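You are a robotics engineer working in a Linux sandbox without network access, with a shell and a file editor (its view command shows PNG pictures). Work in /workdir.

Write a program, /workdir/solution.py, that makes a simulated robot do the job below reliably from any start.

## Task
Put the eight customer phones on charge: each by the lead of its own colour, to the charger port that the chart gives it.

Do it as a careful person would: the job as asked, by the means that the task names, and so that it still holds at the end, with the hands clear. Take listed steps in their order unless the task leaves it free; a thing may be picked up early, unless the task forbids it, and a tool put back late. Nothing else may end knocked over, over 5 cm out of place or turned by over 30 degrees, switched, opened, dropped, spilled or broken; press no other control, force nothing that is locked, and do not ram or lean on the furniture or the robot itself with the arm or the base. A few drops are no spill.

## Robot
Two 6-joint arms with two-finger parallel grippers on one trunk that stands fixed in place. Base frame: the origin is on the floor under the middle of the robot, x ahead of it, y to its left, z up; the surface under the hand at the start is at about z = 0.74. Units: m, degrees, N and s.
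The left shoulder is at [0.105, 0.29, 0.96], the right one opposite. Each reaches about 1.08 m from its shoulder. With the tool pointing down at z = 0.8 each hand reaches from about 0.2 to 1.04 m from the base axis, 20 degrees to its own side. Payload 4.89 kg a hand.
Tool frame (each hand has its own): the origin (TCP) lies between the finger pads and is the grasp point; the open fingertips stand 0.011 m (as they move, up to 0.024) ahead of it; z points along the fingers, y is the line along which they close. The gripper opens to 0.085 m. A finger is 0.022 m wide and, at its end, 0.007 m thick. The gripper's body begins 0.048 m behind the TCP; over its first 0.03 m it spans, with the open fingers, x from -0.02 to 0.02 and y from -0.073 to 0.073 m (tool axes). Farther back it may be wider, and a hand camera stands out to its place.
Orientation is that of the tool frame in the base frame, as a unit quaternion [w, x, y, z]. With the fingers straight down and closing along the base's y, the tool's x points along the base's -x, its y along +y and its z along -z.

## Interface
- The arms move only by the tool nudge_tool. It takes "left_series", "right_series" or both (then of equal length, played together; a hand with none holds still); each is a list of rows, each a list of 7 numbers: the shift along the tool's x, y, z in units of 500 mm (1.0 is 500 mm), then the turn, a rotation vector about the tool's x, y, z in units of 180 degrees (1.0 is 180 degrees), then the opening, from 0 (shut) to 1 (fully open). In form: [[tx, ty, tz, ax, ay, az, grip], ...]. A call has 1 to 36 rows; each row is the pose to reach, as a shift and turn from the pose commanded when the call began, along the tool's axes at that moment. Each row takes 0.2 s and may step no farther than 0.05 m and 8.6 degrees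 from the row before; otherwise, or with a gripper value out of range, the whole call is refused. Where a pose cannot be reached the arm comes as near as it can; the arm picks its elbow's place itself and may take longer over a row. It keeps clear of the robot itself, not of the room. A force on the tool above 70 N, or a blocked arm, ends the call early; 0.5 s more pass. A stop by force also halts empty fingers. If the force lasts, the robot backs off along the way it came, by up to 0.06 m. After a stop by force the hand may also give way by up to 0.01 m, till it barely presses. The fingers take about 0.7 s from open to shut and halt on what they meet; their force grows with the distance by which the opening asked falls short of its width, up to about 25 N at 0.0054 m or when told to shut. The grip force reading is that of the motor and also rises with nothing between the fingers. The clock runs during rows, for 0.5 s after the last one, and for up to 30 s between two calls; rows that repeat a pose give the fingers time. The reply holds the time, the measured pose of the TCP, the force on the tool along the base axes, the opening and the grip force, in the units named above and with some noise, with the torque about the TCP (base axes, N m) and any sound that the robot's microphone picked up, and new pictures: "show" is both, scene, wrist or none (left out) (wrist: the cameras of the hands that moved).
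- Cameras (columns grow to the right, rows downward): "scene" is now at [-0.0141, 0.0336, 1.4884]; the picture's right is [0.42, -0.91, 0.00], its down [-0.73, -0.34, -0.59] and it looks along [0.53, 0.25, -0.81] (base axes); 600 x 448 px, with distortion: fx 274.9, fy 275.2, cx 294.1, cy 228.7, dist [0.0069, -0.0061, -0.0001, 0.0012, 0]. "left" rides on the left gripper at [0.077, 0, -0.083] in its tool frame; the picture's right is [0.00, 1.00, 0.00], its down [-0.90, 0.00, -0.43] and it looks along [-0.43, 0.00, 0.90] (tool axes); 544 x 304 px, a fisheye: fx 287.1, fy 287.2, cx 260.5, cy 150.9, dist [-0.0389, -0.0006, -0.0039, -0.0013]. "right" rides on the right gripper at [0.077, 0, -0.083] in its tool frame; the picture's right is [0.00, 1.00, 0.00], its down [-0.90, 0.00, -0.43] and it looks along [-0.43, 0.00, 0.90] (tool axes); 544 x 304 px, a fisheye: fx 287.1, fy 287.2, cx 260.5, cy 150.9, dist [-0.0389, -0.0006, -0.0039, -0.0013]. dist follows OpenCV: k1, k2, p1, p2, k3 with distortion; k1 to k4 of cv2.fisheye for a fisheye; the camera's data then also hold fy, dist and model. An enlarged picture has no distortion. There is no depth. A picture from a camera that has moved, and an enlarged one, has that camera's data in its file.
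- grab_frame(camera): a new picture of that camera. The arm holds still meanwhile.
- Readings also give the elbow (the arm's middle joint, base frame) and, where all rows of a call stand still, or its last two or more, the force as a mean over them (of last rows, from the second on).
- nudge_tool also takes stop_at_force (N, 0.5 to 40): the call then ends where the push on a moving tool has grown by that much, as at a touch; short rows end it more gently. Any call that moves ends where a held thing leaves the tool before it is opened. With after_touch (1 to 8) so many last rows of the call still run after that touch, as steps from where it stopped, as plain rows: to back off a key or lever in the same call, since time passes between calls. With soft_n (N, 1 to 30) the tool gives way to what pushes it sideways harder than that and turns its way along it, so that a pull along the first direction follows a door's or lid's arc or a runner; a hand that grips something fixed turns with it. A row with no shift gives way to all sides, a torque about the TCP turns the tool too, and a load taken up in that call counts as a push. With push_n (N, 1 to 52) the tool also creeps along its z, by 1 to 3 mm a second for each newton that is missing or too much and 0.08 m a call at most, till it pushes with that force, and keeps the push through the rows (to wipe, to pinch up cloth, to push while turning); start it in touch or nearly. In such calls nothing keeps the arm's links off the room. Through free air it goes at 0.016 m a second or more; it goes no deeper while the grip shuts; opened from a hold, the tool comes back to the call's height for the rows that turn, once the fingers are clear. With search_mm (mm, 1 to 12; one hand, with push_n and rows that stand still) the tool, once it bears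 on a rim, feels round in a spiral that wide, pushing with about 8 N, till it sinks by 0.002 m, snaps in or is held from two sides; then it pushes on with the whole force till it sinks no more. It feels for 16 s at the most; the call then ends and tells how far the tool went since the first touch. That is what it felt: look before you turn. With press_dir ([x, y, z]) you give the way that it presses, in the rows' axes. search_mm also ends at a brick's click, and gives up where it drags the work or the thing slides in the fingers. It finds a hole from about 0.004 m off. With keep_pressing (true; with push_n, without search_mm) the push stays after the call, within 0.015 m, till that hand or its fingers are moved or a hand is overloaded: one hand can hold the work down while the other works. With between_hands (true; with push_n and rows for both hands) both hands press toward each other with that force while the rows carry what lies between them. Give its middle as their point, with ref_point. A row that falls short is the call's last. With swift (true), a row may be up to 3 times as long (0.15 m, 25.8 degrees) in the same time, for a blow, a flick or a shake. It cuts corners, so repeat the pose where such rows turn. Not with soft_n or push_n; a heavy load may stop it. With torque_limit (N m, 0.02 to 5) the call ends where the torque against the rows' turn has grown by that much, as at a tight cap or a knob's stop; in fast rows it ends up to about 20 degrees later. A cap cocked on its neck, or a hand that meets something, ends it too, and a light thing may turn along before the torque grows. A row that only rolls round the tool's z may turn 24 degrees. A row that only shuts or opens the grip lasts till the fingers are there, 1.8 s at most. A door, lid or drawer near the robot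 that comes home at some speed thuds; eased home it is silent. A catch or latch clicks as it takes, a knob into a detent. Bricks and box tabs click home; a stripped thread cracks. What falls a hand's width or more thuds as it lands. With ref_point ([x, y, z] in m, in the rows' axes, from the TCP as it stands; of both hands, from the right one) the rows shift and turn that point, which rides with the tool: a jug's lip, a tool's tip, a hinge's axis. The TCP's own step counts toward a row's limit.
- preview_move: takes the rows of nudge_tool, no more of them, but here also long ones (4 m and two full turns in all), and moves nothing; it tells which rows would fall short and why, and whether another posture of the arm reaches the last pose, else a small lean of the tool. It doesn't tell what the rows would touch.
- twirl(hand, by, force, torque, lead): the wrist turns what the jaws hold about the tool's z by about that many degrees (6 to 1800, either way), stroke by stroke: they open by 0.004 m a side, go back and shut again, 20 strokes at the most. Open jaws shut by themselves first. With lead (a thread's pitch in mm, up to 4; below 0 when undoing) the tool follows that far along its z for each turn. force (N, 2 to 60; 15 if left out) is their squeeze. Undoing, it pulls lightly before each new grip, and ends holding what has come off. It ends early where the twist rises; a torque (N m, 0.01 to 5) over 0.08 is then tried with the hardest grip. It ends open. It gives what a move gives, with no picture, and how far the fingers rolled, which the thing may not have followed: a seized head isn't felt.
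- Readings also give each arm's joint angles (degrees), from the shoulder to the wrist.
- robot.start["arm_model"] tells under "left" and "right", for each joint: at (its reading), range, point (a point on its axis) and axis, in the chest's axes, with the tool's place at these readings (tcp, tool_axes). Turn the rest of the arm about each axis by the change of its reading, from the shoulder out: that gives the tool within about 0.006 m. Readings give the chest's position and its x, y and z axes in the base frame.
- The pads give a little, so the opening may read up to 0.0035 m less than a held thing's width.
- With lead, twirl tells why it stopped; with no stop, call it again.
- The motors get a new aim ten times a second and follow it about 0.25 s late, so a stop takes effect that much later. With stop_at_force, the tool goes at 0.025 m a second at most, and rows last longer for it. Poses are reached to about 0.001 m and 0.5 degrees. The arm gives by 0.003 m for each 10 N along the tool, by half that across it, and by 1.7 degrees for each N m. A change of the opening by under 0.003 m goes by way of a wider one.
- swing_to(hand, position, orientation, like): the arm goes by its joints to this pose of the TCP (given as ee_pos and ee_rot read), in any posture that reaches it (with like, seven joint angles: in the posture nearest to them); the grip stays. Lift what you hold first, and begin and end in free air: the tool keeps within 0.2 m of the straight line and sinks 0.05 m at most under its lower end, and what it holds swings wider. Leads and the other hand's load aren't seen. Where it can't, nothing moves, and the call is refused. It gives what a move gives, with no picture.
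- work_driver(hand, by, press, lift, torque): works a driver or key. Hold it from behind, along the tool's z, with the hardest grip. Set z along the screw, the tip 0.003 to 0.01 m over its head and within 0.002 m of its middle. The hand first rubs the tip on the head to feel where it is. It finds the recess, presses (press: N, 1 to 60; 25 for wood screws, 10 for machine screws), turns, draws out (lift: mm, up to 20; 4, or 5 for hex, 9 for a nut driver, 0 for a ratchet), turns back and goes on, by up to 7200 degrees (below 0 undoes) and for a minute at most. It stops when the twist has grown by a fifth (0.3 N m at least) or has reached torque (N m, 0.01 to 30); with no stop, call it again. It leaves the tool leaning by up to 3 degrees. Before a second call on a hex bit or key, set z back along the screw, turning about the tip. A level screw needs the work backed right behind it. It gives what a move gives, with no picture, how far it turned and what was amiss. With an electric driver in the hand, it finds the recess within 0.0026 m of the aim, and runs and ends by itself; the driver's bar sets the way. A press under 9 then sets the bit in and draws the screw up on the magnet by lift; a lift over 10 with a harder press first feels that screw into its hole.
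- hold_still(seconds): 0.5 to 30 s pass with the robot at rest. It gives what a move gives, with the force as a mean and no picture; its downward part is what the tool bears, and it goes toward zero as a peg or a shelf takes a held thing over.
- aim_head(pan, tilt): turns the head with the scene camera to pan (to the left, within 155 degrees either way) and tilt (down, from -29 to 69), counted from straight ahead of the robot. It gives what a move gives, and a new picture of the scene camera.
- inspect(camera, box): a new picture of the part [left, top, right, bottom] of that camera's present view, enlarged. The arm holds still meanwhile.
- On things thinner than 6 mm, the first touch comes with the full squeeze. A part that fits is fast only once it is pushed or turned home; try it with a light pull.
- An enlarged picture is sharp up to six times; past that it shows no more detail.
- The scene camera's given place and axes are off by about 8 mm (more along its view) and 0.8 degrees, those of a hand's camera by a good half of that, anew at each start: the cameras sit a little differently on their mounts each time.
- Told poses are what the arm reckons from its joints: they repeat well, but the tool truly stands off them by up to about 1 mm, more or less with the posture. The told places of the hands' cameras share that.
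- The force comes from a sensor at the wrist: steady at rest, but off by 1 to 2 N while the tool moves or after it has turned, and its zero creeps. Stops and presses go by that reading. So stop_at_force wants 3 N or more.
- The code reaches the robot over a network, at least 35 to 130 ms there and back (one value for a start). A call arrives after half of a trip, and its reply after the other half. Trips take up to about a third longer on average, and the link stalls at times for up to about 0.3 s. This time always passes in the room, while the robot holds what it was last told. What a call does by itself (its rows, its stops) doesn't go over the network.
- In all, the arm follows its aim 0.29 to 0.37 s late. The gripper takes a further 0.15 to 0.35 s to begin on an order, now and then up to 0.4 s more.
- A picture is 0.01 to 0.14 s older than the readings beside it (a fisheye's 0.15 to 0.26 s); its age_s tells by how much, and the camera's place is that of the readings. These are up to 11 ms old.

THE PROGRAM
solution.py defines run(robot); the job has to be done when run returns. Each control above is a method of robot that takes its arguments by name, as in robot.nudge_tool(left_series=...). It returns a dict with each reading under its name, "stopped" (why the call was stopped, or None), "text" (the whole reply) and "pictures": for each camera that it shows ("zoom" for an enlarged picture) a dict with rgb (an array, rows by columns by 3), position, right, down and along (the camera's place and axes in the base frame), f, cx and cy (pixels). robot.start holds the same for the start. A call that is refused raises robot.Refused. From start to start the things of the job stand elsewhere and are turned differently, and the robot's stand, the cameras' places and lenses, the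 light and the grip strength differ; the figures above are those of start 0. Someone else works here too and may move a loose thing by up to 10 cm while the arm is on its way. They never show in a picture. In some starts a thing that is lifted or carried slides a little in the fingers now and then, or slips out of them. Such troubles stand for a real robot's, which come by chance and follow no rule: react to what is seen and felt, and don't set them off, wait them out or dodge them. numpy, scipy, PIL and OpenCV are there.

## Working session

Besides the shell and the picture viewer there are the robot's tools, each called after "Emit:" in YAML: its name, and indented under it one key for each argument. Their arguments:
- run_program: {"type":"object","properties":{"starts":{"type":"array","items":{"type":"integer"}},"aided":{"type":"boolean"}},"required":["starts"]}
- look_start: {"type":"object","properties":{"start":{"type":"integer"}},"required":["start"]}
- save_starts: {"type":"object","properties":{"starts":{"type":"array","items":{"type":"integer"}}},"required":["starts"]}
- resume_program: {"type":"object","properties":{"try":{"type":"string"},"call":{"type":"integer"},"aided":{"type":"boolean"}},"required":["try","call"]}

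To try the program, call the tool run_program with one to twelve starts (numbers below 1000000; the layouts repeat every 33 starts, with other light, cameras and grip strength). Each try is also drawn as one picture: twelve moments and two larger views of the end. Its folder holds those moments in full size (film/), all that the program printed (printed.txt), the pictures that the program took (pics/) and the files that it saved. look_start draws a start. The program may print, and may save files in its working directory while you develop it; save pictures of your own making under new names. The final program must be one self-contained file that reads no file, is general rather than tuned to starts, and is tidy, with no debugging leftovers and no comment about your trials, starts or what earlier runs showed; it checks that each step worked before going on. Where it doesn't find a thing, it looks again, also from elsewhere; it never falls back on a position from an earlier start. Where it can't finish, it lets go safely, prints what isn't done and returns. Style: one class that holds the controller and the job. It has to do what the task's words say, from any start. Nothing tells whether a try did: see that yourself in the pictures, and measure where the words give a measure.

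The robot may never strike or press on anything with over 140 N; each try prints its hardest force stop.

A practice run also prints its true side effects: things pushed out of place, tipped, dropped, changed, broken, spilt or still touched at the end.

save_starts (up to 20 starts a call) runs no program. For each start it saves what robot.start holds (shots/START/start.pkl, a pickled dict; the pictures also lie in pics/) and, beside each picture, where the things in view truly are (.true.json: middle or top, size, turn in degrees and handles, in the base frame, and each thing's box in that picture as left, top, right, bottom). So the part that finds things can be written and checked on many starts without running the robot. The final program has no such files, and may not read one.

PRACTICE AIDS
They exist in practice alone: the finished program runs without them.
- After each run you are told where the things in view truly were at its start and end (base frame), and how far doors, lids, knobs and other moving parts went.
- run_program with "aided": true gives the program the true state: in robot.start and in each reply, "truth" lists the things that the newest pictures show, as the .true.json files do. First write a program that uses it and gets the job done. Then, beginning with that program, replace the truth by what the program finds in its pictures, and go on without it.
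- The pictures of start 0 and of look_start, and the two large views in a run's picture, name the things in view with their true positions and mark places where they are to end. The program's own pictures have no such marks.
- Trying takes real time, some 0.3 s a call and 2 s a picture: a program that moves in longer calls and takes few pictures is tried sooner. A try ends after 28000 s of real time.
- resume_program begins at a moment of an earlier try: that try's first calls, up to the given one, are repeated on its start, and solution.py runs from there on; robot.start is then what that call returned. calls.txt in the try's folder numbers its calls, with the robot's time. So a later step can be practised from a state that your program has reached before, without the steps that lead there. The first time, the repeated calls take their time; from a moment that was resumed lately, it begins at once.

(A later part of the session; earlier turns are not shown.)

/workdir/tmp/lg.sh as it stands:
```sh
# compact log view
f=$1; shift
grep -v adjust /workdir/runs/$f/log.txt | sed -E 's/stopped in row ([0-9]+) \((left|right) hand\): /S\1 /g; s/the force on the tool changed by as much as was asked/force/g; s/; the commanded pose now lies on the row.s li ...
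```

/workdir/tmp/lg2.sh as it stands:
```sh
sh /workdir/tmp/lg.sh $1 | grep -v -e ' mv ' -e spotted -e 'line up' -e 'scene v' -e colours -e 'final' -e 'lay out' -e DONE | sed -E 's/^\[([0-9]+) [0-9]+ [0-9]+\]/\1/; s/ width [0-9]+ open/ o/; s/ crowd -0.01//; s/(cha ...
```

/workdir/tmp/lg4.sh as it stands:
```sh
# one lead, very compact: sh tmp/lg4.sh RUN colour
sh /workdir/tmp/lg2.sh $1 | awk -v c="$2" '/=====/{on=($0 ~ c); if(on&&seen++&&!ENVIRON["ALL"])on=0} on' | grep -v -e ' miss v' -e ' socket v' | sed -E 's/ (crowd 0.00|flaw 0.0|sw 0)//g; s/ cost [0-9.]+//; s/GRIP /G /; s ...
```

Emit:
run_program:
  starts: [411,407,183,193,412,413,414,415,416,417,418,419]

```text
start 411: the program ran to its end; ended at 2602 s after 1294 calls; force stops 1, the hardest at 70 N; side effects: none; picture: runs/032_start411/film.png
truly, at the start (base frame, m): red lead middle [0.778, 0.583, 0.742]; red charger plug middle [0.727, 0.497, 0.745], turned -20.0 degrees; red phone plug middle [0.762, 0.484, 0.744], turned 80.0 degrees; blue lead middle [0.685, 0.48, 0.743]; blue charger plug middle [0.73, 0.424, 0.744], turned 1.0 degrees; blue phone plug middle [0.768, 0.425, 0.744], turned 142.0 degrees; yellow lead middle [0.601, 0.518, 0.742]; yellow charger plug middle [0.635, 0.423, 0.744], turned 30.0 degrees; yellow phone plug middle [0.669, 0.441, 0.745], turned -57.0 degrees; green lead middle [0.453, 0.541, 0.742]; green charger plug middle [0.448, 0.44, 0.744], turned 9.0 degrees; green phone plug middle [0.486, 0.446, 0.744], turned 102.0 degrees; white lead middle [0.433, -0.006, 0.742]; white charger plug middle [0.402, 0.09, 0.744], turned 7.0 degrees; white phone plug middle [0.439, 0.095, 0.744], turned 89.0 degrees; orange lead middle [0.546, -0.065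, 0.743]
truly, at the end (base frame, m): red lead middle [0.48, 0.247, 0.801]; red charger plug middle [0.527, 0.332, 0.815], turned 90.0 degrees; red phone plug middle [0.464, 0.159, 0.749], turned 66.0 degrees; blue lead middle [0.377, 0.346, 0.746]; blue charger plug middle [0.328, 0.295, 0.746], turned 121.0 degrees; blue phone plug middle [0.338, 0.445, 0.746], turned -74.0 degrees; yellow lead middle [0.579, 0.275, 0.87]; yellow charger plug middle [0.528, 0.269, 0.814], turned 90.0 degrees; yellow phone plug middle [0.638, 0.305, 0.873], turned -74.0 degrees; green lead middle [0.552, 0.275, 0.875]; green charger plug middle [0.526, 0.293, 0.817], turned -88.0 degrees; green phone plug middle [0.638, 0.27, 0.893], turned 93.0 degrees; white lead middle [0.576, 0.201, 0.864]; white charger plug middle [0.528, 0.179, 0.814], turned 89.0 degrees; white phone plug middle [0.638, 0.237, 0.897], turned -93.0 degrees; orange lead middle [0.57, 0.201, 0.857]
The blue lead: no free way for the arm.
The yellow lead: it slipped out of the fingers.
The yellow lead: the arm did not arrive (stopped in row 13 (left hand): the arm was blocked (arm near the robot's body); the commanded pose is now the measured one).
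The red lead has come out of the charger.
The red lead has come out of the phone.
The red lead: no free way for the arm.
The red lead: no free way for the arm.
The red lead: no free way for the arm.
The red lead: no free way for the arm.
The red lead: no free way for the arm.
The red lead: it has shifted in the fingers.
The red lead: the fingers did not get down beside it.
The blue lead has come out of the charger.
The red lead: the fingers did not get down beside it.
The red lead: it has shifted in the fingers.
The blue lead: the fingers did not get down beside it.
The blue lead: the fingers did not get down beside it.
The blue lead: it has shifted in the fingers.
The blue lead: the fingers did not get down beside it.
END seated 13 pics 385 real 4600 MISS:blch T:no_free_way_for T:it_slipped_out_of T:the_arm_did_not lay:grph lay:orph lay:orph lay:orph lay:reph lay:reph T:no_free_way_for lay:reph lay:reph lay:reph lay:reph T:no_free_way_for lay:reph lay:reph lay:reph lay:reph T:no_free_way_for lay:reph lay:reph lay:reph lay:reph T:no_free_way_for lay:reph lay:reph lay:reph T:no_free_way_for UNPLUG:rech MISS:rech T:it_has_shifted_in T:the_fingers_did_not lay:reph T:the_fingers_did_not lay:reph lay:reph MISS:reph T:it_has_shifted_in lay:reph lay:reph lay:reph lay:reph lay:reph lay:reph UNPLUG:blph lay:blph T:the_fingers_did_not T:the_fingers_did_not MISS:blch T:it_has_shifted_in T:the_fingers_did_not TIMEOUT |2601|

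start 407: the program ran to its end; ended at 916 s after 476 calls; force stops 0; side effects: none; picture: runs/032_start407/film.png
truly, at the start (base frame, m): red lead middle [0.817, 0.384, 0.742]; red phone plug middle [0.818, 0.284, 0.744], turned 81.0 degrees; blue lead middle [0.733, 0.521, 0.742]; blue charger plug middle [0.699, 0.426, 0.744], turned -9.0 degrees; blue phone plug middle [0.736, 0.42, 0.744], turned 79.0 degrees; yellow lead middle [0.638, 0.482, 0.742]; yellow charger plug middle [0.604, 0.387, 0.744], turned -9.0 degrees; yellow phone plug middle [0.641, 0.38, 0.745], turned -51.0 degrees; green lead middle [0.545, 0.542, 0.742]; green charger plug middle [0.541, 0.446, 0.744], turned 19.0 degrees; green phone plug middle [0.577, 0.459, 0.744], turned 169.0 degrees; white lead middle [0.466, -0.066, 0.742]; white charger plug middle [0.512, 0.023, 0.744], turned -38.0 degrees; white phone plug middle [0.542, -0.001, 0.744], turned 43.0 degrees; orange lead middle [0.657, -0.086, 0.742]; orange charger plug middle [0.633, 0.012, 0.744], turned 3.0 degrees
truly, at the end (base frame, m): red lead middle [0.652, 0.325, 0.853]; red charger plug middle [0.579, 0.279, 0.814], turned -91.0 degrees; red phone plug middle [0.688, 0.323, 0.893], turned 92.0 degrees; blue lead middle [0.609, 0.3, 0.874]; blue charger plug middle [0.578, 0.309, 0.814], turned -89.0 degrees; blue phone plug middle [0.688, 0.289, 0.897], turned 90.0 degrees; yellow lead middle [0.66, 0.246, 0.876]; yellow charger plug middle [0.578, 0.219, 0.814], turned -89.0 degrees; yellow phone plug middle [0.688, 0.255, 0.874], turned -28.0 degrees; green lead middle [0.607, 0.239, 0.868]; green charger plug middle [0.578, 0.249, 0.813], turned -89.0 degrees; green phone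 plug middle [0.688, 0.221, 0.893], turned 92.0 degrees; white lead middle [0.624, 0.147, 0.867]; white charger plug middle [0.578, 0.129, 0.814], turned 90.0 degrees; white phone plug middle [0.688, 0.187, 0.897], turned -90.0 degrees; orange lead middle [0.617, 0.167, 0.867]
All eight phones are on charge.
END seated 16 pics 125 real 1597 lay:blph lay:grph lay:puph |916|

start 183: the program ran to its end; ended at 1081 s after 551 calls; force stops 0; side effects: none; picture: runs/032_start183/film.png
truly, at the start (base frame, m): red lead middle [0.776, 0.45, 0.742]; red phone plug middle [0.782, 0.349, 0.744], turned 84.0 degrees; blue lead middle [0.701, 0.504, 0.742]; blue charger plug middle [0.702, 0.403, 0.744], turned 11.0 degrees; blue phone plug middle [0.739, 0.411, 0.744], turned 99.0 degrees; yellow lead middle [0.627, 0.552, 0.742]; yellow charger plug middle [0.567, 0.47, 0.744], turned -26.0 degrees; yellow phone plug middle [0.601, 0.453, 0.745], turned -68.0 degrees; green lead middle [0.489, 0.552, 0.742]; green charger plug middle [0.462, 0.454, 0.744], turned -5.0 degrees; green phone plug middle [0.5, 0.451, 0.744], turned 89.0 degrees; white lead middle [0.371, 0.021, 0.742]; white charger plug middle [0.408, 0.115, 0.744], turned -32.0 degrees; white phone plug middle [0.44, 0.094, 0.744], turned 49.0 degrees; orange lead middle [0.593, -0.082, 0.742]; orange charger plug middle [0.554, 0.011, 0.744], turned 12.0 degrees
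truly, at the end (base frame, m): red lead middle [0.599, 0.385, 0.863]; red charger plug middle [0.529, 0.33, 0.814], turned -90.0 degrees; red phone plug middle [0.638, 0.373, 0.893], turned 92.0 degrees; blue lead middle [0.627, 0.353, 0.861]; blue charger plug middle [0.528, 0.359, 0.813], turned -91.0 degrees; blue phone plug middle [0.638, 0.339, 0.897], turned -92.0 degrees; yellow lead middle [0.592, 0.323, 0.863]; yellow charger plug middle [0.529, 0.27, 0.814], turned -89.0 degrees; yellow phone plug middle [0.638, 0.305, 0.873], turned -18.0 degrees; green lead middle [0.556, 0.305, 0.886]; green charger plug middle [0.527, 0.299, 0.814], turned -91.0 degrees; green phone plug middle [0.638, 0.271, 0.893], turned 91.0 degrees; white lead middle [0.584, 0.19, 0.872]; white charger plug middle [0.528, 0.179, 0.814], turned 89.0 degrees; white phone plug middle [0.638, 0.237, 0.897], turned -91.0 degrees; orange lead middle [0.572, 0.21, 0.859]
The green lead: it slipped out of the fingers.
All eight phones are on charge.
END seated 16 pics 143 real 1892 lay:blph T:it_slipped_out_of lay:puph lay:piph lay:piph lay:piph lay:piph lay:piph |1081|

start 193: the program ran to its end; ended at 1582 s after 816 calls; force stops 0; side effects: none; picture: runs/032_start193/film.png
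truly, at the start (base frame, m): red lead middle [0.877, 0.494, 0.742]; red charger plug middle [0.868, 0.394, 0.744], turned 6.0 degrees; red phone plug middle [0.906, 0.398, 0.744], turned 98.0 degrees; blue lead middle [0.839, 0.388, 0.745]; blue phone plug middle [0.864, 0.291, 0.744], turned -28.0 degrees; yellow lead middle [0.749, 0.492, 0.742]; yellow charger plug middle [0.732, 0.392, 0.744], turned 1.0 degrees; yellow phone plug middle [0.77, 0.392, 0.745], turned -41.0 degrees; green lead middle [0.544, 0.461, 0.742]; green charger plug middle [0.496, 0.372, 0.744], turned -18.0 degrees; green phone plug middle [0.532, 0.361, 0.744], turned 76.0 degrees; white lead middle [0.519, 0.011, 0.742]; white charger plug middle [0.454, 0.088, 0.744], turned 30.0 degrees; white phone plug middle [0.487, 0.106, 0.744], turned 112.0 degrees; orange lead middle [0.696, -0.125, 0.742]; orange charger plug middle [0.664, -0.029, 0.744], turned 8.0 degrees
truly, at the end (base frame, m): red lead middle [0.726, 0.307, 0.862]; red charger plug middle [0.629, 0.279, 0.814], turned -89.0 degrees; red phone plug middle [0.738, 0.323, 0.893], turned -95.0 degrees; blue lead middle [0.667, 0.296, 0.861]; blue charger plug middle [0.628, 0.309, 0.814], turned -89.0 degrees; blue phone plug middle [0.738, 0.289, 0.897], turned 92.0 degrees; yellow lead middle [0.684, 0.275, 0.867]; yellow charger plug middle [0.629, 0.219, 0.814], turned -90.0 degrees; yellow phone plug middle [0.738, 0.255, 0.873], turned 43.0 degrees; green lead middle [0.682, 0.201, 0.875]; green charger plug middle [0.628, 0.249, 0.814], turned 90.0 degrees; green phone plug middle [0.738, 0.221, 0.893], turned -90.0 degrees; white lead middle [0.677, 0.156, 0.862]; white charger plug middle [0.629, 0.128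, 0.814], turned 90.0 degrees; white phone plug middle [0.738, 0.187, 0.897], turned -92.0 degrees; orange lead middle [0.708, 0.165, 0.873]
The white lead: the fingers did not close on it.
All eight phones are on charge.
END seated 16 pics 218 real 2784 lay:reph lay:blph lay:grph lay:grph UNPLUG:grch RIDER:grch CABLE:grch lay:grca RIDER:grch CABLE:grch T:the_fingers_did_not RIDER:grch CABLE:grch lay:grca STICKS:piph lay:grph lay:grph |1582|

start 412: the program ran to its end; ended at 940 s after 484 calls; force stops 0; side effects: none; picture: runs/032_start412/film.png
truly, at the start (base frame, m): red lead middle [0.799, 0.424, 0.744]; blue lead middle [0.797, 0.542, 0.742]; blue charger plug middle [0.751, 0.452, 0.744], turned -16.0 degrees; blue phone plug middle [0.787, 0.442, 0.744], turned 68.0 degrees; yellow lead middle [0.702, 0.563, 0.742]; yellow charger plug middle [0.657, 0.472, 0.744], turned -16.0 degrees; yellow phone plug middle [0.693, 0.461, 0.745], turned -58.0 degrees; green lead middle [0.554, 0.437, 0.742]; green charger plug middle [0.503, 0.349, 0.744], turned -19.0 degrees; green phone plug middle [0.539, 0.337, 0.744], turned 74.0 degrees; white lead middle [0.57, -0.084, 0.742]; white charger plug middle [0.57, 0.017, 0.744], turned -11.0 degrees; white phone plug middle [0.607, 0.009, 0.744], turned 71.0 degrees; orange lead middle [0.678, -0.023, 0.742]; orange charger plug middle [0.653, 0.075, 0.744], turned 3.0 degrees; orange phone plug middle [0.69, 0.078, 0.745], turned -15.0 degrees
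truly, at the end (base frame, m): red lead middle [0.68, 0.366, 0.896]; red charger plug middle [0.628, 0.33, 0.814], turned -90.0 degrees; red phone plug middle [0.739, 0.373, 0.893], turned -88.0 degrees; blue lead middle [0.655, 0.349, 0.878]; blue charger plug middle [0.628, 0.359, 0.813], turned -91.0 degrees; blue phone plug middle [0.738, 0.339, 0.897], turned 93.0 degrees; yellow lead middle [0.687, 0.324, 0.862]; yellow charger plug middle [0.628, 0.269, 0.814], turned -90.0 degrees; yellow phone plug middle [0.738, 0.305, 0.873], turned 42.0 degrees; green lead middle [0.652, 0.275, 0.876]; green charger plug middle [0.628, 0.299, 0.814], turned -90.0 degrees; green phone plug middle [0.738, 0.271, 0.893], turned 91.0 degrees; white lead middle [0.673, 0.195, 0.863]; white charger plug middle [0.629, 0.178, 0.814], turned 89.0 degrees; white phone plug middle [0.738, 0.237, 0.897], turned -93.0 degrees; orange lead middle [0.71, 0.211, 0.873]
The red lead: it has shifted in the fingers.
The red lead: it has shifted in the fingers.
All eight phones are on charge.
END seated 16 pics 126 real 1757 T:it_has_shifted_in lay:reph MISS:reph T:it_has_shifted_in lay:reph lay:reph lay:orph |940|

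start 413: the program ran to its end; ended at 1004 s after 514 calls; force stops 0; side effects: none; picture: runs/032_start413/film.png
truly, at the start (base frame, m): red lead middle [0.834, 0.597, 0.742]; red charger plug middle [0.823, 0.505, 0.744], turned 2.0 degrees; red phone plug middle [0.861, 0.507, 0.744], turned 124.0 degrees; blue lead middle [0.756, 0.542, 0.742]; blue charger plug middle [0.757, 0.441, 0.744], turned 11.0 degrees; blue phone plug middle [0.794, 0.448, 0.744], turned 104.0 degrees; yellow lead middle [0.677, 0.585, 0.742]; yellow charger plug middle [0.653, 0.496, 0.744], turned -15.0 degrees; yellow phone plug middle [0.689, 0.485, 0.745], turned -65.0 degrees; green lead middle [0.572, 0.536, 0.742]; green charger plug middle [0.514, 0.452, 0.744], turned -23.0 degrees; green phone plug middle [0.549, 0.438, 0.744], turned 70.0 degrees; white lead middle [0.546, -0.086, 0.742]; white charger plug middle [0.548, 0.014, 0.744], turned -12.0 degrees; white phone plug middle [0.585, 0.006, 0.744], turned 69.0 degrees; orange lead middle [0.63, -0.051, 0.742]
truly, at the end (base frame, m): red lead middle [0.704, 0.362, 0.891]; red charger plug middle [0.628, 0.33, 0.814], turned -91.0 degrees; red phone plug middle [0.738, 0.373, 0.893], turned 89.0 degrees; blue lead middle [0.731, 0.36, 0.88]; blue charger plug middle [0.628, 0.359, 0.814], turned -91.0 degrees; blue phone plug middle [0.738, 0.337, 0.897], turned -90.0 degrees; yellow lead middle [0.701, 0.296, 0.859]; yellow charger plug middle [0.628, 0.27, 0.814], turned -91.0 degrees; yellow phone plug middle [0.738, 0.304, 0.875], turned -72.0 degrees; green lead middle [0.657, 0.277, 0.867]; green charger plug middle [0.628, 0.299, 0.814], turned -90.0 degrees; green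 phone plug middle [0.738, 0.271, 0.893], turned 91.0 degrees; white lead middle [0.674, 0.198, 0.868]; white charger plug middle [0.628, 0.179, 0.814], turned 91.0 degrees; white phone plug middle [0.738, 0.237, 0.897], turned -95.0 degrees; orange lead middle [0.673, 0.188, 0.858]
The red lead: it has shifted in the fingers.
The pink lead: the arm did not arrive (stopped in row 3 (left hand): the held thing left the tool; the commanded pose is now the measured one).
The pink lead: the fingers did not get down beside it.
The pink lead: the fingers did not get down beside it.
All eight phones are on charge.
END seated 16 pics 143 real 1747 T:it_has_shifted_in lay:reph lay:blph T:the_arm_did_not T:the_fingers_did_not T:the_fingers_did_not CABLE:pich lay:pica lay:piph |1004|

start 414: the program ran to its end; ended at 848 s after 440 calls; force stops 0; side effects: none; picture: runs/032_start414/film.png
truly, at the start (base frame, m): red lead middle [0.776, 0.45, 0.742]; red phone plug middle [0.781, 0.349, 0.744], turned 84.0 degrees; blue lead middle [0.701, 0.505, 0.742]; blue charger plug middle [0.702, 0.404, 0.744], turned 11.0 degrees; blue phone plug middle [0.739, 0.411, 0.744], turned 99.0 degrees; yellow lead middle [0.627, 0.552, 0.742]; yellow charger plug middle [0.567, 0.47, 0.744], turned -26.0 degrees; yellow phone plug middle [0.601, 0.453, 0.745], turned -68.0 degrees; green lead middle [0.489, 0.552, 0.742]; green charger plug middle [0.461, 0.455, 0.744], turned -5.0 degrees; green phone plug middle [0.499, 0.452, 0.744], turned 89.0 degrees; white lead middle [0.371, 0.021, 0.742]; white charger plug middle [0.408, 0.115, 0.744], turned -32.0 degrees; white phone plug middle [0.44, 0.094, 0.744], turned 49.0 degrees; orange lead middle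 [0.593, -0.082, 0.742]; orange charger plug middle [0.554, 0.011, 0.744], turned 12.0 degrees
truly, at the end (base frame, m): red lead middle [0.579, 0.367, 0.858]; red charger plug middle [0.528, 0.331, 0.814], turned -91.0 degrees; red phone plug middle [0.638, 0.373, 0.893], turned 90.0 degrees; blue lead middle [0.627, 0.352, 0.865]; blue charger plug middle [0.528, 0.359, 0.814], turned -91.0 degrees; blue phone plug middle [0.638, 0.339, 0.897], turned -88.0 degrees; yellow lead middle [0.625, 0.253, 0.88]; yellow charger plug middle [0.528, 0.269, 0.814], turned -90.0 degrees; yellow phone plug middle [0.638, 0.305, 0.873], turned 64.0 degrees; green lead middle [0.55, 0.276, 0.877]; green charger plug middle [0.528, 0.299, 0.814], turned -89.0 degrees; green phone plug middle [0.638, 0.272, 0.893], turned 92.0 degrees; white lead middle [0.574, 0.2, 0.871]; white charger plug middle [0.529, 0.179, 0.814], turned 89.0 degrees; white phone plug middle [0.638, 0.237, 0.897], turned -88.0 degrees; orange lead middle [0.567, 0.206, 0.861]
The red lead: no free way for the arm.
All eight phones are on charge.
END seated 16 pics 120 real 1462 T:no_free_way_for lay:blph lay:piph |848|

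start 415: the program ran to its end; ended at 882 s after 442 calls; force stops 0; side effects: none; picture: runs/032_start415/film.png
truly, at the start (base frame, m): red lead middle [0.87, 0.503, 0.742]; red charger plug middle [0.837, 0.407, 0.744], turned -8.0 degrees; red phone plug middle [0.875, 0.402, 0.744], turned 84.0 degrees; blue lead middle [0.74, 0.552, 0.742]; blue charger plug middle [0.709, 0.469, 0.744], turned -4.0 degrees; blue phone plug middle [0.747, 0.467, 0.744], turned 125.0 degrees; yellow lead middle [0.681, 0.475, 0.742]; yellow charger plug middle [0.698, 0.39, 0.744], turned -4.0 degrees; yellow phone plug middle [0.736, 0.387, 0.745], turned 179.0 degrees; green lead middle [0.547, 0.373, 0.742]; green charger plug middle [0.523, 0.275, 0.744], turned -3.0 degrees; green phone plug middle [0.561, 0.273, 0.744], turned 91.0 degrees; white lead middle [0.501, 0.041, 0.742]; white charger plug middle [0.479, 0.14, 0.744], turned 2.0 degrees; white phone plug middle [0.517, 0.141, 0.744], turned 83.0 degrees; orange lead middle [0.656, -0.083, 0.742]
truly, at the end (base frame, m): red lead middle [0.693, 0.329, 0.867]; red charger plug middle [0.628, 0.279, 0.814], turned -89.0 degrees; red phone plug middle [0.738, 0.323, 0.893], turned 92.0 degrees; blue lead middle [0.662, 0.305, 0.878]; blue charger plug middle [0.628, 0.309, 0.814], turned -92.0 degrees; blue phone plug middle [0.738, 0.289, 0.897], turned 91.0 degrees; yellow lead middle [0.71, 0.202, 0.886]; yellow charger plug middle [0.628, 0.219, 0.814], turned -92.0 degrees; yellow phone plug middle [0.738, 0.256, 0.873], turned 47.0 degrees; green lead middle [0.675, 0.227, 0.874]; green charger plug middle [0.628, 0.249, 0.813], turned -89.0 degrees; green phone plug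 middle [0.739, 0.221, 0.894], turned -88.0 degrees; white lead middle [0.674, 0.145, 0.862]; white charger plug middle [0.628, 0.128, 0.814], turned 90.0 degrees; white phone plug middle [0.738, 0.187, 0.897], turned -91.0 degrees; orange lead middle [0.672, 0.145, 0.858]
The red lead: it has shifted in the fingers.
All eight phones are on charge.
END seated 16 pics 121 real 1514 T:it_has_shifted_in lay:reph lay:reph |882|

start 416: the program ran to its end; ended at 1092 s after 574 calls; force stops 0; side effects: none; picture: runs/032_start416/film.png
truly, at the start (base frame, m): red lead middle [0.881, 0.553, 0.742]; red charger plug middle [0.854, 0.456, 0.744], turned -5.0 degrees; red phone plug middle [0.892, 0.453, 0.744], turned 87.0 degrees; blue lead middle [0.813, 0.617, 0.742]; blue charger plug middle [0.792, 0.518, 0.744], turned -1.0 degrees; blue phone plug middle [0.83, 0.517, 0.744], turned 87.0 degrees; yellow lead middle [0.58, 0.459, 0.742]; yellow charger plug middle [0.523, 0.375, 0.744], turned -23.0 degrees; yellow phone plug middle [0.558, 0.359, 0.745], turned -65.0 degrees; green lead middle [0.53, 0.607, 0.742]; green charger plug middle [0.489, 0.514, 0.744], turned -13.0 degrees; green phone plug middle [0.526, 0.506, 0.744], turned 81.0 degrees; white lead middle [0.602, -0.031, 0.742]; white charger plug middle [0.562, 0.062, 0.744], turned 12.0 degrees; white phone plug middle [0.6, 0.07, 0.744], turned 44.0 degrees; orange lead middle [0.598, 0.115, 0.742]
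truly, at the end (base frame, m): red lead middle [0.723, 0.416, 0.878]; red charger plug middle [0.628, 0.38, 0.814], turned -91.0 degrees; red phone plug middle [0.739, 0.423, 0.893], turned 91.0 degrees; blue lead middle [0.665, 0.389, 0.866]; blue charger plug middle [0.628, 0.409, 0.814], turned -88.0 degrees; blue phone plug middle [0.738, 0.389, 0.897], turned 90.0 degrees; yellow lead middle [0.661, 0.36, 0.86]; yellow charger plug middle [0.629, 0.319, 0.814], turned -90.0 degrees; yellow phone plug middle [0.738, 0.355, 0.873], turned 42.0 degrees; green lead middle [0.657, 0.363, 0.892]; green charger plug middle [0.628, 0.349, 0.814], turned -90.0 degrees; green phone plug middle [0.738, 0.321, 0.893], turned 90.0 degrees; white lead middle [0.678, 0.255, 0.86]; white charger plug middle [0.628, 0.229, 0.814], turned 90.0 degrees; white phone plug middle [0.738, 0.287, 0.897], turned -92.0 degrees; orange lead middle [0.7, 0.309, 0.902]
All eight phones are on charge.
END seated 16 pics 153 real 2002 lay:blph lay:blph lay:puph lay:puph lay:puph lay:puph lay:piph lay:piph lay:piph STICKS:piph MISS:piph |1092|

start 417: the program ran to its end; ended at 817 s after 425 calls; force stops 0; side effects: none; picture: runs/032_start417/film.png
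truly, at the start (base frame, m): red lead middle [0.798, 0.646, 0.742]; red charger plug middle [0.721, 0.581, 0.744], turned -39.0 degrees; red phone plug middle [0.751, 0.557, 0.744], turned 105.0 degrees; blue lead middle [0.691, 0.569, 0.742]; blue charger plug middle [0.724, 0.502, 0.744], turned -6.0 degrees; blue phone plug middle [0.762, 0.498, 0.744], turned 156.0 degrees; yellow lead middle [0.57, 0.667, 0.742]; yellow charger plug middle [0.53, 0.574, 0.744], turned -12.0 degrees; yellow phone plug middle [0.567, 0.564, 0.745], turned -55.0 degrees; green lead middle [0.405, 0.631, 0.742]; green charger plug middle [0.398, 0.53, 0.744], turned 7.0 degrees; green phone plug middle [0.436, 0.535, 0.744], turned 100.0 degrees; white lead middle [0.406, 0.112, 0.742]; white charger plug middle [0.452, 0.202, 0.744], turned -38.0 degrees; white phone plug middle [0.481, 0.179, 0.744], turned 44.0 degrees; orange lead middle [0.662, 0.075, 0.743]
truly, at the end (base frame, m): red lead middle [0.599, 0.485, 0.864]; red charger plug middle [0.528, 0.43, 0.814], turned -90.0 degrees; red phone plug middle [0.638, 0.473, 0.893], turned 93.0 degrees; blue lead middle [0.615, 0.461, 0.868]; blue charger plug middle [0.528, 0.459, 0.814], turned -91.0 degrees; blue phone plug middle [0.638, 0.439, 0.897], turned 93.0 degrees; yellow lead middle [0.599, 0.422, 0.878]; yellow charger plug middle [0.529, 0.369, 0.814], turned -90.0 degrees; yellow phone plug middle [0.638, 0.404, 0.873], turned 48.0 degrees; green lead middle [0.604, 0.38, 0.867]; green charger plug middle [0.528, 0.399, 0.815], turned -90.0 degrees; green phone plug middle [0.639, 0.371, 0.893], turned -90.0 degrees; white lead middle [0.574, 0.34, 0.879]; white charger plug middle [0.528, 0.279, 0.814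], turned 90.0 degrees; white phone plug middle [0.638, 0.337, 0.897], turned 92.0 degrees; orange lead middle [0.605, 0.325, 0.848]
All eight phones are on charge.
END seated 16 pics 118 real 1352 lay:blph |816|

start 418: the program ran to its end; ended at 2601 s after 1291 calls; force stops 0; side effects: wj orange lead b is still touched; wj pink lead is still touched; picture: runs/032_start418/film.png
truly, at the start (base frame, m): red lead middle [0.807, 0.41, 0.746]; red charger plug middle [0.841, 0.318, 0.744], turned 29.0 degrees; red phone plug middle [0.874, 0.336, 0.744], turned -168.0 degrees; blue lead middle [0.851, 0.475, 0.742]; blue charger plug middle [0.785, 0.398, 0.744], turned -30.0 degrees; blue phone plug middle [0.819, 0.379, 0.744], turned 63.0 degrees; yellow lead middle [0.626, 0.48, 0.742]; yellow charger plug middle [0.607, 0.38, 0.744], turned 0.0 degrees; yellow phone plug middle [0.645, 0.379, 0.745], turned -43.0 degrees; green lead middle [0.553, 0.441, 0.742]; green charger plug middle [0.501, 0.355, 0.744], turned -20.0 degrees; green phone plug middle [0.537, 0.342, 0.744], turned 73.0 degrees; white lead middle [0.59, -0.14, 0.743]; white charger plug middle [0.559, -0.044, 0.744], turned 7.0 degrees; white phone plug middle [0.597, -0.04, 0.745], turned -83.0 degrees; orange lead middle [0.596, -0.019, 0.742]
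truly, at the end (base frame, m): red lead middle [0.697, 0.331, 0.872]; red charger plug middle [0.629, 0.279, 0.814], turned -90.0 degrees; red phone plug middle [0.738, 0.323, 0.893], turned 91.0 degrees; blue lead middle [0.663, 0.288, 0.859]; blue charger plug middle [0.628, 0.309, 0.814], turned -89.0 degrees; blue phone plug middle [0.738, 0.289, 0.897], turned 92.0 degrees; yellow lead middle [0.666, 0.259, 0.857]; yellow charger plug middle [0.628, 0.221, 0.815], turned -91.0 degrees; yellow phone plug middle [0.738, 0.255, 0.873], turned -28.0 degrees; green lead middle [0.663, 0.233, 0.865]; green charger plug middle [0.628, 0.249, 0.814], turned -89.0 degrees; green phone plug middle [0.738, 0.221, 0.893], turned 90.0 degrees; white lead middle [0.708, 0.177, 0.864]; white charger plug middle [0.628, 0.13, 0.815], turned 90.0 degrees; white phone plug middle [0.738, 0.187, 0.897], turned -90.0 degrees; orange lead middle [0.662, 0.169, 0.856]
The purple lead: it has shifted in the fingers.
The purple lead: it has shifted in the fingers.
The orange lead has come out of the charger.
The orange lead: no free way for the arm.
The orange lead: the fingers did not close on it.
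The orange lead: there is no room to lay it out.
The orange lead was not found where it can be gripped.
END seated 15 pics 352 real 4742 lay:reph lay:blph lay:blph lay:blph MISS:grch lay:grph lay:grph lay:grph lay:grph lay:whph lay:puph MISS:puph T:it_has_shifted_in lay:puph MISS:puph T:it_has_shifted_in lay:puph CABLE:pich lay:pica lay:piph MISS:pich lay:piph lay:piph T:no_free_way_for UNPLUG:orph T:the_fingers_did_not UNPLUG:orph lay:orph T:there_is_no_room lay:orph lay:orph lay:orph CABLE:orch CABLE:orch CABLE:orch STICKS:orph TIMEOUT |2601|

start 419: the program ran to its end; ended at 778 s after 396 calls; force stops 0; side effects: none; picture: runs/032_start419/film.png
truly, at the start (base frame, m): red lead middle [0.852, 0.593, 0.742]; red charger plug middle [0.855, 0.492, 0.744], turned 13.0 degrees; red phone plug middle [0.892, 0.501, 0.744], turned 105.0 degrees; blue lead middle [0.755, 0.694, 0.748]; blue charger plug middle [0.714, 0.612, 0.744], turned -12.0 degrees; blue phone plug middle [0.751, 0.604, 0.744], turned 138.0 degrees; yellow lead middle [0.765, 0.638, 0.742]; yellow charger plug middle [0.727, 0.544, 0.744], turned -11.0 degrees; yellow phone plug middle [0.764, 0.535, 0.745], turned -100.0 degrees; green lead middle [0.536, 0.553, 0.742]; green charger plug middle [0.467, 0.479, 0.744], turned -32.0 degrees; green phone plug middle [0.499, 0.459, 0.744], turned 61.0 degrees; white lead middle [0.619, 0.012, 0.743]; white charger plug middle [0.577, 0.102, 0.744], turned 16.0 degrees; white phone plug middle [0.604, 0.111, 0.745], turned -71.0 degrees; orange lead middle [0.651, 0.075, 0.742]
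truly, at the end (base frame, m): red lead middle [0.7, 0.461, 0.853]; red charger plug middle [0.629, 0.429, 0.814], turned -90.0 degrees; red phone plug middle [0.738, 0.473, 0.893], turned 91.0 degrees; blue lead middle [0.697, 0.469, 0.866]; blue charger plug middle [0.628, 0.459, 0.813], turned -91.0 degrees; blue phone plug middle [0.738, 0.439, 0.897], turned -88.0 degrees; yellow lead middle [0.69, 0.422, 0.861]; yellow charger plug middle [0.628, 0.369, 0.814], turned -90.0 degrees; yellow phone plug middle [0.738, 0.405, 0.873], turned 42.0 degrees; green lead middle [0.705, 0.38, 0.863]; green charger plug middle [0.628, 0.399, 0.813], turned -90.0 degrees; green phone plug middle [0.738, 0.371, 0.893], turned -90.0 degrees; white lead middle [0.677, 0.303, 0.863]; white charger plug middle [0.628, 0.279, 0.814], turned 89.0 degrees; white phone plug middle [0.738, 0.337, 0.897], turned -92.0 degrees; orange lead middle [0.663, 0.346, 0.877]
All eight phones are on charge.
END seated 16 pics 114 real 1317 |778|
```

```bash
cd /workdir; cat tmp/lg3.sh; sh tmp/lg4.sh 032_start411 blue | cut -c1-200; sh tmp/lg4.sh 032_start411 yellow | cut -c1-200; grep -n -e pop -e "leant" -e blocked runs/032_start411/log.txt | cut -c1-220
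```

```text
sh /workdir/tmp/lg.sh $1 | awk -v a=$2 -v b=$3 '{n=substr($1,2)+0; if(n>=a&&n<=b)print}' | sed -E 's/^\[([0-9]+) ([0-9]+) [0-9]+\]/\1 \2/'
91 ===== blue
95 m39 (202 158 4.8 | -88 -0 -1) .87 ; G d0 s85 x1 k-1
108 m41 (-186 -188 4.9 | -124 -0 -14) .92 ; G d1 s35 x1 flaw 1.6 k-14
115 hv42 .91 ; F6(-23)
125 hv44 .94
125 TROUBLE no free way for the arm
135 m46 (-175 201 6.9 | 53 -0 -45) .88
137 m47 (-175 201 6.9 | 53 -0 -45) .88 ; G d0 s96 x-1 flaw .2 k-45
150 m49 (-229 184 5.2 | 55 0 -44) .95
152 m50 (-228 183 6.5 | 54 0 -45) .81 ; G d0 s113 x-1 flaw .6 k-45
165 m52 (-205 38 5.9 | 58 -0 -45) .97
167 m53 (-205 38 6.0 | 58 -0 -45) .95 ; G d1 s42 x1 flaw 1.1 k-45
174 hv54 .92 ; T3(.4) ; sv [-.19 .07] 55
186 m57 (-203 34 4.9 | -103 -4 0) .95 ; G d1 s42 x1 flaw .4 k0
192 hv58 .97 ; T2(-.2)
198 ===== yellow
202 m61 (99 175 3.8 | -68 -0 -1) .93 ; G d0 s85 x-1 crowd .06 flaw .9 k-1
208 TROUBLE it slipped out of the fingers
210 CHECK pops 2
211 TROUBLE the arm did not arrive (S13 the arm was blocked (arm near the robot's body))
212 CHECK pops 2
223 seen .00 .00 1.00 .96 1.00 1.00 1.00 1.00 1.00 1.00 1.00 1.00 1.00 1.00 1.00 1.00 v69 ; sv [-.13 -.03] 70 ; sv [-.19 .] 71 ; sv [-.08 -.24] 72 ; sv [-.09 .21] 73
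235 m75 (70 187 7.7 | -49 -7 78) .56
235 m75 (69 187 6.6 | -50 -5 -173) .94 ; G None
239 m77 (99 176 4.0 | -67 0 0) .95 ; G d0 s85 x-1 flaw 1.8 k0 sw -15
252 m79 (-189 -44 4.0 | -111 12 1) .96 ; G d1 s42 x1 k1
259 hv80 .96 ; T3(1.7) ; sv [-.18 -.05] 81
271 m83 (-226 -94 4.8 | -157 10 6) .96 ; G d1 s42 x1 k6
277 hv84 .85 ; T2(-.2)
224:[203 416 724]   mv l 2 (94.3 191.8 41.4 | -68 -6 -0) err [0.4 1.6 0.7] F [-0.9  1.3 -3.8] w 21.3 heard: pop
233:[210 434 756] CHECK pops 2
234:[211 437 758]   mv l 16 (-133.2 -32.7 239.6 | -139 53 -8) err [ -0.9  11.8 -22.4] F [ -1.2  -3.1 -10.6] w 85.1 stops so far: 1 stopped in row 13 (left hand): the arm was blocked (arm near the robot's body); the comma
235:[211 437 758] TROUBLE RuntimeError: the arm did not arrive (stopped in row 13 (left hand): the arm was blocked (arm near the robot's body); the commanded pose is now the measured one)
237:[212 439 759] CHECK pops 2
746:[602 1216 2170] CHECK pops 0
1018:[794 1602 2870]   mv l 7 (-19.6 75.8 112.9 | -5 -36 0) err [ 0.1  0.5 -0.1] F [ 1.1  0.1 -0.2] w 17.1 heard: pop stops so far: 1
1121:[876 1783 3182] CHECK pops 0
1233:[981 1978 3604]   mv l 5 (3.7 90.8 110.6 | -91 -33 2) err [ 3.9 -1.8  9. ] F [  9.1 -14.2  22. ] w 9.1 heard: pop stops so far: 1
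1240:[986 1991 3640] CHECK pops 1
1476:[1189 2371 4257]   mv l 6 (110.9 68.1 183.6 | 90 -43 -0) err [ 0.2 -0.5 -0.4] F [ 0.  -1.1 -0.2] w 12.9 heard: pop stops so far: 1
```

View /workdir/runs/032_start411/film.png

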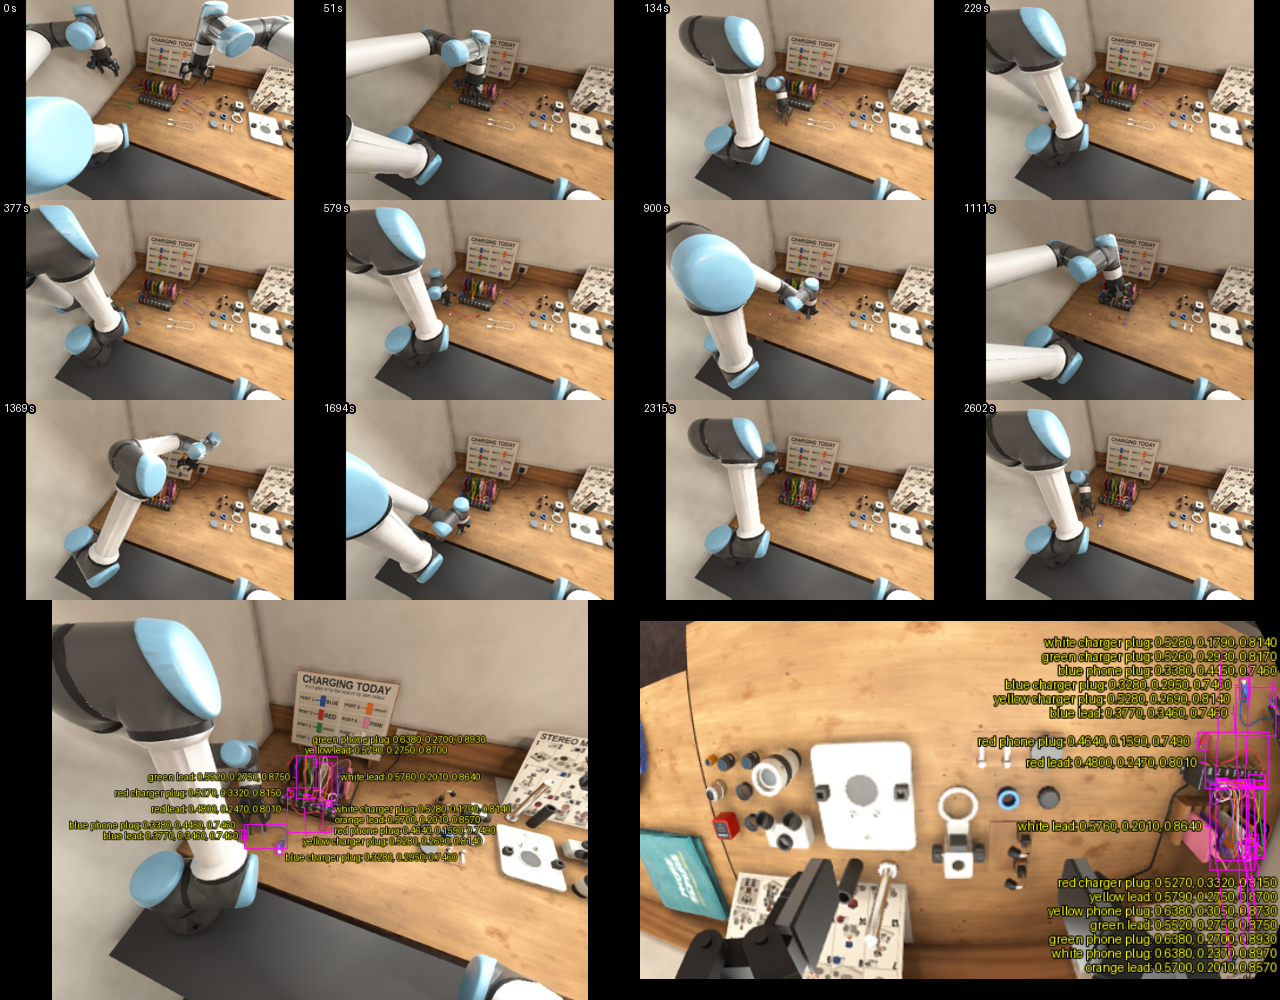

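```bash
cd /workdir && sed -n 212,237p runs/032_start411/log.txt | cut -c1-170; sh tmp/lg4.sh 032_start411 red | cut -c1-200;  ALL=1 sh tmp/lg4.sh 032_start411 red | awk '$1>590 && $1<1000' | cut -c1-150 | grep -v RELEASE | head -60; grep "scene v" runs/032_start411/log.txt | head -4
```

```text
[197 400 705] DONE blue
[198 400 707] scene v59
[198 400 707] ===== yellow
[198 400 707]  spotted v27 w17 0.87(112.6 159.6 5.0 | -60 0 -0) 0.70(70.9 317.7 5.0 | 121 -0 90) 0.71(101.1 259.3 5.0 | 118 0 90)
[198 400 707]  spotted v27 w10 0.62(69.4 319.6 5.0 | 122 0 0) 0.84(146.2 178.3 5.0 | -60 0 -0) 0.62(103.2 261.1 5.0 | 113 0 0)
[198 400 707]  spotted v26 w17 0.53(46.0 333.0 5.0 | 48 0 90) 0.57(23.8 286.5 5.0 | -99 0 90) 0.55(70.4 321.7 5.0 | -8 0 90)
[198 400 707]  spotted v26 w10 0.57(22.9 315.3 5.0 | 102 0 0) 0.55(65.4 326.5 5.0 | 5 0 0) 0.57(38.8 328.9 5.0 | 59 0 0)
[198 400 707] line up yellow charger (112.6 159.6 5.0 | -60 0 -0)
[199 407 711]   mv l 26 (231.5 189.3 64.6 | -48 16 -8) err [-0.  -0.2 -1. ] F [-1.  -0.8 -7.5] w 40.9 
[201 413 718]   mv l 25 (100.1 180.2 76.2 | -60 -11 -0) err [-0.5 -0.5  1.3] F [ 0.  -2.3 -6. ] w 31.1 
[202 413 719] measured [60, 61] (99.8 175.3 3.8 | -68 -0 -1) 0.93
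[202 413 719] GRIP charger left direct 0 slope 85 side -1 width 17 open 21 crowd 0.06 flaw 0.9 skew -1 sw 0 cost 11.8
[203 416 724]   mv l 2 (94.3 191.8 41.4 | -68 -6 -0) err [0.4 1.6 0.7] F [-0.9  1.3 -3.8] w 21.3 heard: pop
[204 417 728]   mv l 4 (94.3 192.5 25.8 | -68 -6 -0) err [0.4 2.3 1.1] F [-0.5  6.8 -1.1] w 21.7 
[205 418 731]   mv l 1 (94.2 192.1 28.5 | -68 -6 -0) err [-0.1 -0.4  2.7] F [-5.9  5.4  9.3] w 16.8 
[205 418 731] lay out
[206 421 737]   mv l 3 (93.1 190.8 72.7 | -68 -4 0) err [-0.  -4.7 -5.6] F [-0.3 -1.9 -7.7] w 2.1 
[208 431 753]   mv l 44 (-138.4 41.7 35.3 | -88 -5 1) err [ 1.6  1.1 -0.4] F [ 0.1 -2.2 -7.6] w 2.1 
[208 431 753] TROUBLE RuntimeError: it slipped out of the fingers
[209 433 755]   mv l 1 (-138.4 41.7 35.3 | -88 -5 1) err [0. 0. 0.] F [ 0.3 -2.1 -7.5] w 25.2 
[210 434 756]   mv l 3 (-138.7 44.7 85.0 | -88 -5 1) err [ 0.5  0.3 -0.2] F [ 0.1 -2.6 -8.6] w 25.2 
[210 434 756] CHECK pops 2
[211 437 758]   mv l 16 (-133.2 -32.7 239.6 | -139 53 -8) err [ -0.9  11.8 -22.4] F [ -1.2  -3.1 -10.6] w 85.1 stops so far: 1 stopped in row 13 (left hand): the arm was 
[211 437 758] TROUBLE RuntimeError: the arm did not arrive (stopped in row 13 (left hand): the arm was blocked (arm near the robot's body); the commanded pose is now the 
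[212 439 759]   mv l 6 (-180.6 -65.4 294.4 | -130 45 11) err [ 0.7  0.3 -0. ] F [-0.2 -3.2 -9.6] w 85.1 stops so far: 1
[212 439 759] CHECK pops 2
39 ===== red ; sv [-.09 .21] 26 ; sv [.19 .21] 27
47 m29 (193 232 4.5 | -110 -0 -4) .90 ; G d0 s96 x-1 flaw .4 k-4
60 m31 (-103 25 3.9 | -79 14 0) .94 ; G d1 s35 x1 k0
67 hv32 .95 ; T3(1.4) ; sv [-.19 .04] 33
79 m35 (-191 -12 5.1 | -148 0 24) .93 ; G d1 s42 x1 flaw 3.1 k24
85 hv36 .98 ; T2(.1)
612 ===== red ; sv [. .08] 174
618 m176 (-148 142 6.7 | 167 6 -44) .92 ; G d0 s85 x1 crowd .02 k-44
631 m178 (-235 47 5.7 | 143 0 -21) .95
633 m179 (-235 47 5.6 | 143 0 -21) .94 ; G d1 s35 x1 flaw 3.2 k-11
640 hv180 .95 ; T3(1.9) ; sv [-.19 .04] 181
652 m183 (-162 -25 5.6 | -62 0 114) .94 ; G d0 s85 x-1 flaw 3.9 k114
667 m186 (-28 101 5.0 | -19 0 90) .00 ; G None ; sv [-.19 .] 187
673 m189 (-49 -97 6.0 | -87 27 -39) .16 ; G None ; GRIP None ; sv [-.09 .21] 190 ; GRIP None ; sv [-.22 .24] 191 ; sv [-.04 .11] 192 ; sv [.19 .21] 19
687 m196 (188 16 30 | -69 2 -114) .92
689 m197 (188 17 30 | -69 2 -114) .92 ; G d0 s125 x-1 k-101
693 TROUBLE no free way for the arm
701 m200 (191 39 7.0 | -75 -2 87) .88 ; G d0 s125 x-1 flaw 3.0 k87 sw 30
705 TROUBLE no free way for the arm
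713 m203 (187 22 5.0 | -65 0 90) .00 ; G None ; sv [.25 .] 204 ; sv [.19 .21] 205 ; sv [.17 .03] 206 ; sv [-.09 .21] 207 ; sv [-.09 .21] 208 ; sv [-.1
735 m214 (190 23 33 | -65 1 67) .92
737 m215 (190 23 33 | -66 -3 66) .62 ; G d0 s118 x1 k79
741 TROUBLE no free way for the arm
749 m218 (189 48 6.5 | -78 0 86) .95 ; G d0 s125 x1 flaw 3.1 k86 sw 30
753 TROUBLE no free way for the arm
769 TROUBLE no free way for the arm ; sv [-.09 -.06] 226 ; sv [-.09 -.06] 227 ; G None ; GRIP None ; sv [-.19 .] 228 ; sv [-.19 .] 229 ; sv [-.09 .21]
790 UNPLUG
804 m237 (-236 -54 6.2 | -131 0 39) .94
806 m238 (-236 -53 6.7 | -131 0 39) .92 ; G d0 s85 x1 flaw .3 k39
819 m240 (-230 -83 6.7 | -94 4 45) .94
821 m241 (-230 -83 6.6 | -94 4 45) .94 ; G d0 s85 x1 k45
834 m243 (-244 -17 6.4 | -80 0 48) .95
836 m244 (-244 -17 6.7 | -80 0 48) .95 ; G d0 s96 x-1 flaw .6 k48
849 m246 (-251 5.7 7.8 | -106 16 90) .91
851 m247 (-251 5.7 7.8 | -106 16 89) .91 ; G d0 s96 x1 crowd .04 k89
864 m249 (-246 -71 7.5 | -102 19 90) .92
866 m250 (-246 -71 7.5 | -102 19 90) .93 ; G d0 s85 x1 k90
875 FAILED red
896 ===== red
900 m269 (-227 -240 8.3 | -100 14 102) .41 ; G None ; sv [-.23 -.24] 270
906 m272 (-227 -237 7.9 | -101 18 102) .92 ; G d1 s30 x1 k101
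913 hv273 .86 ; F7(-21)
924 hv275 .54
924 TROUBLE it has shifted in the fingers ; sv [. .04] 276
932 m278 (-172 68 4.1 | -94 -0 -0) .94 ; G d0 s85 x1 flaw .2 k-0
934 TROUBLE the fingers did not get down bexit ; sv [-.17 .08] 279
941 m281 (-190 65 4.5 | -94 -0 -19) .96 ; G d0 s108 x1 flaw 2.5 k-19
956 m284 (-87 201 7.3 | 19 4 -44) .92
958 m285 (-87 201 6.8 | 19 4 -44) .93 ; G d0 s85 x-1 k-44
971 m287 (-215 157 7.6 | 85 1 -68) .96
973 m288 (-215 157 7.3 | 85 1 -68) .96 ; G d1 s30 x1 flaw 4.2 k-79
980 hv289 .87 ; T4(.5)
986 CHECK pops 1
[91 154 264] scene v37
[198 400 707] scene v59
[284 570 997] scene v85
[375 754 1296] scene v104
```

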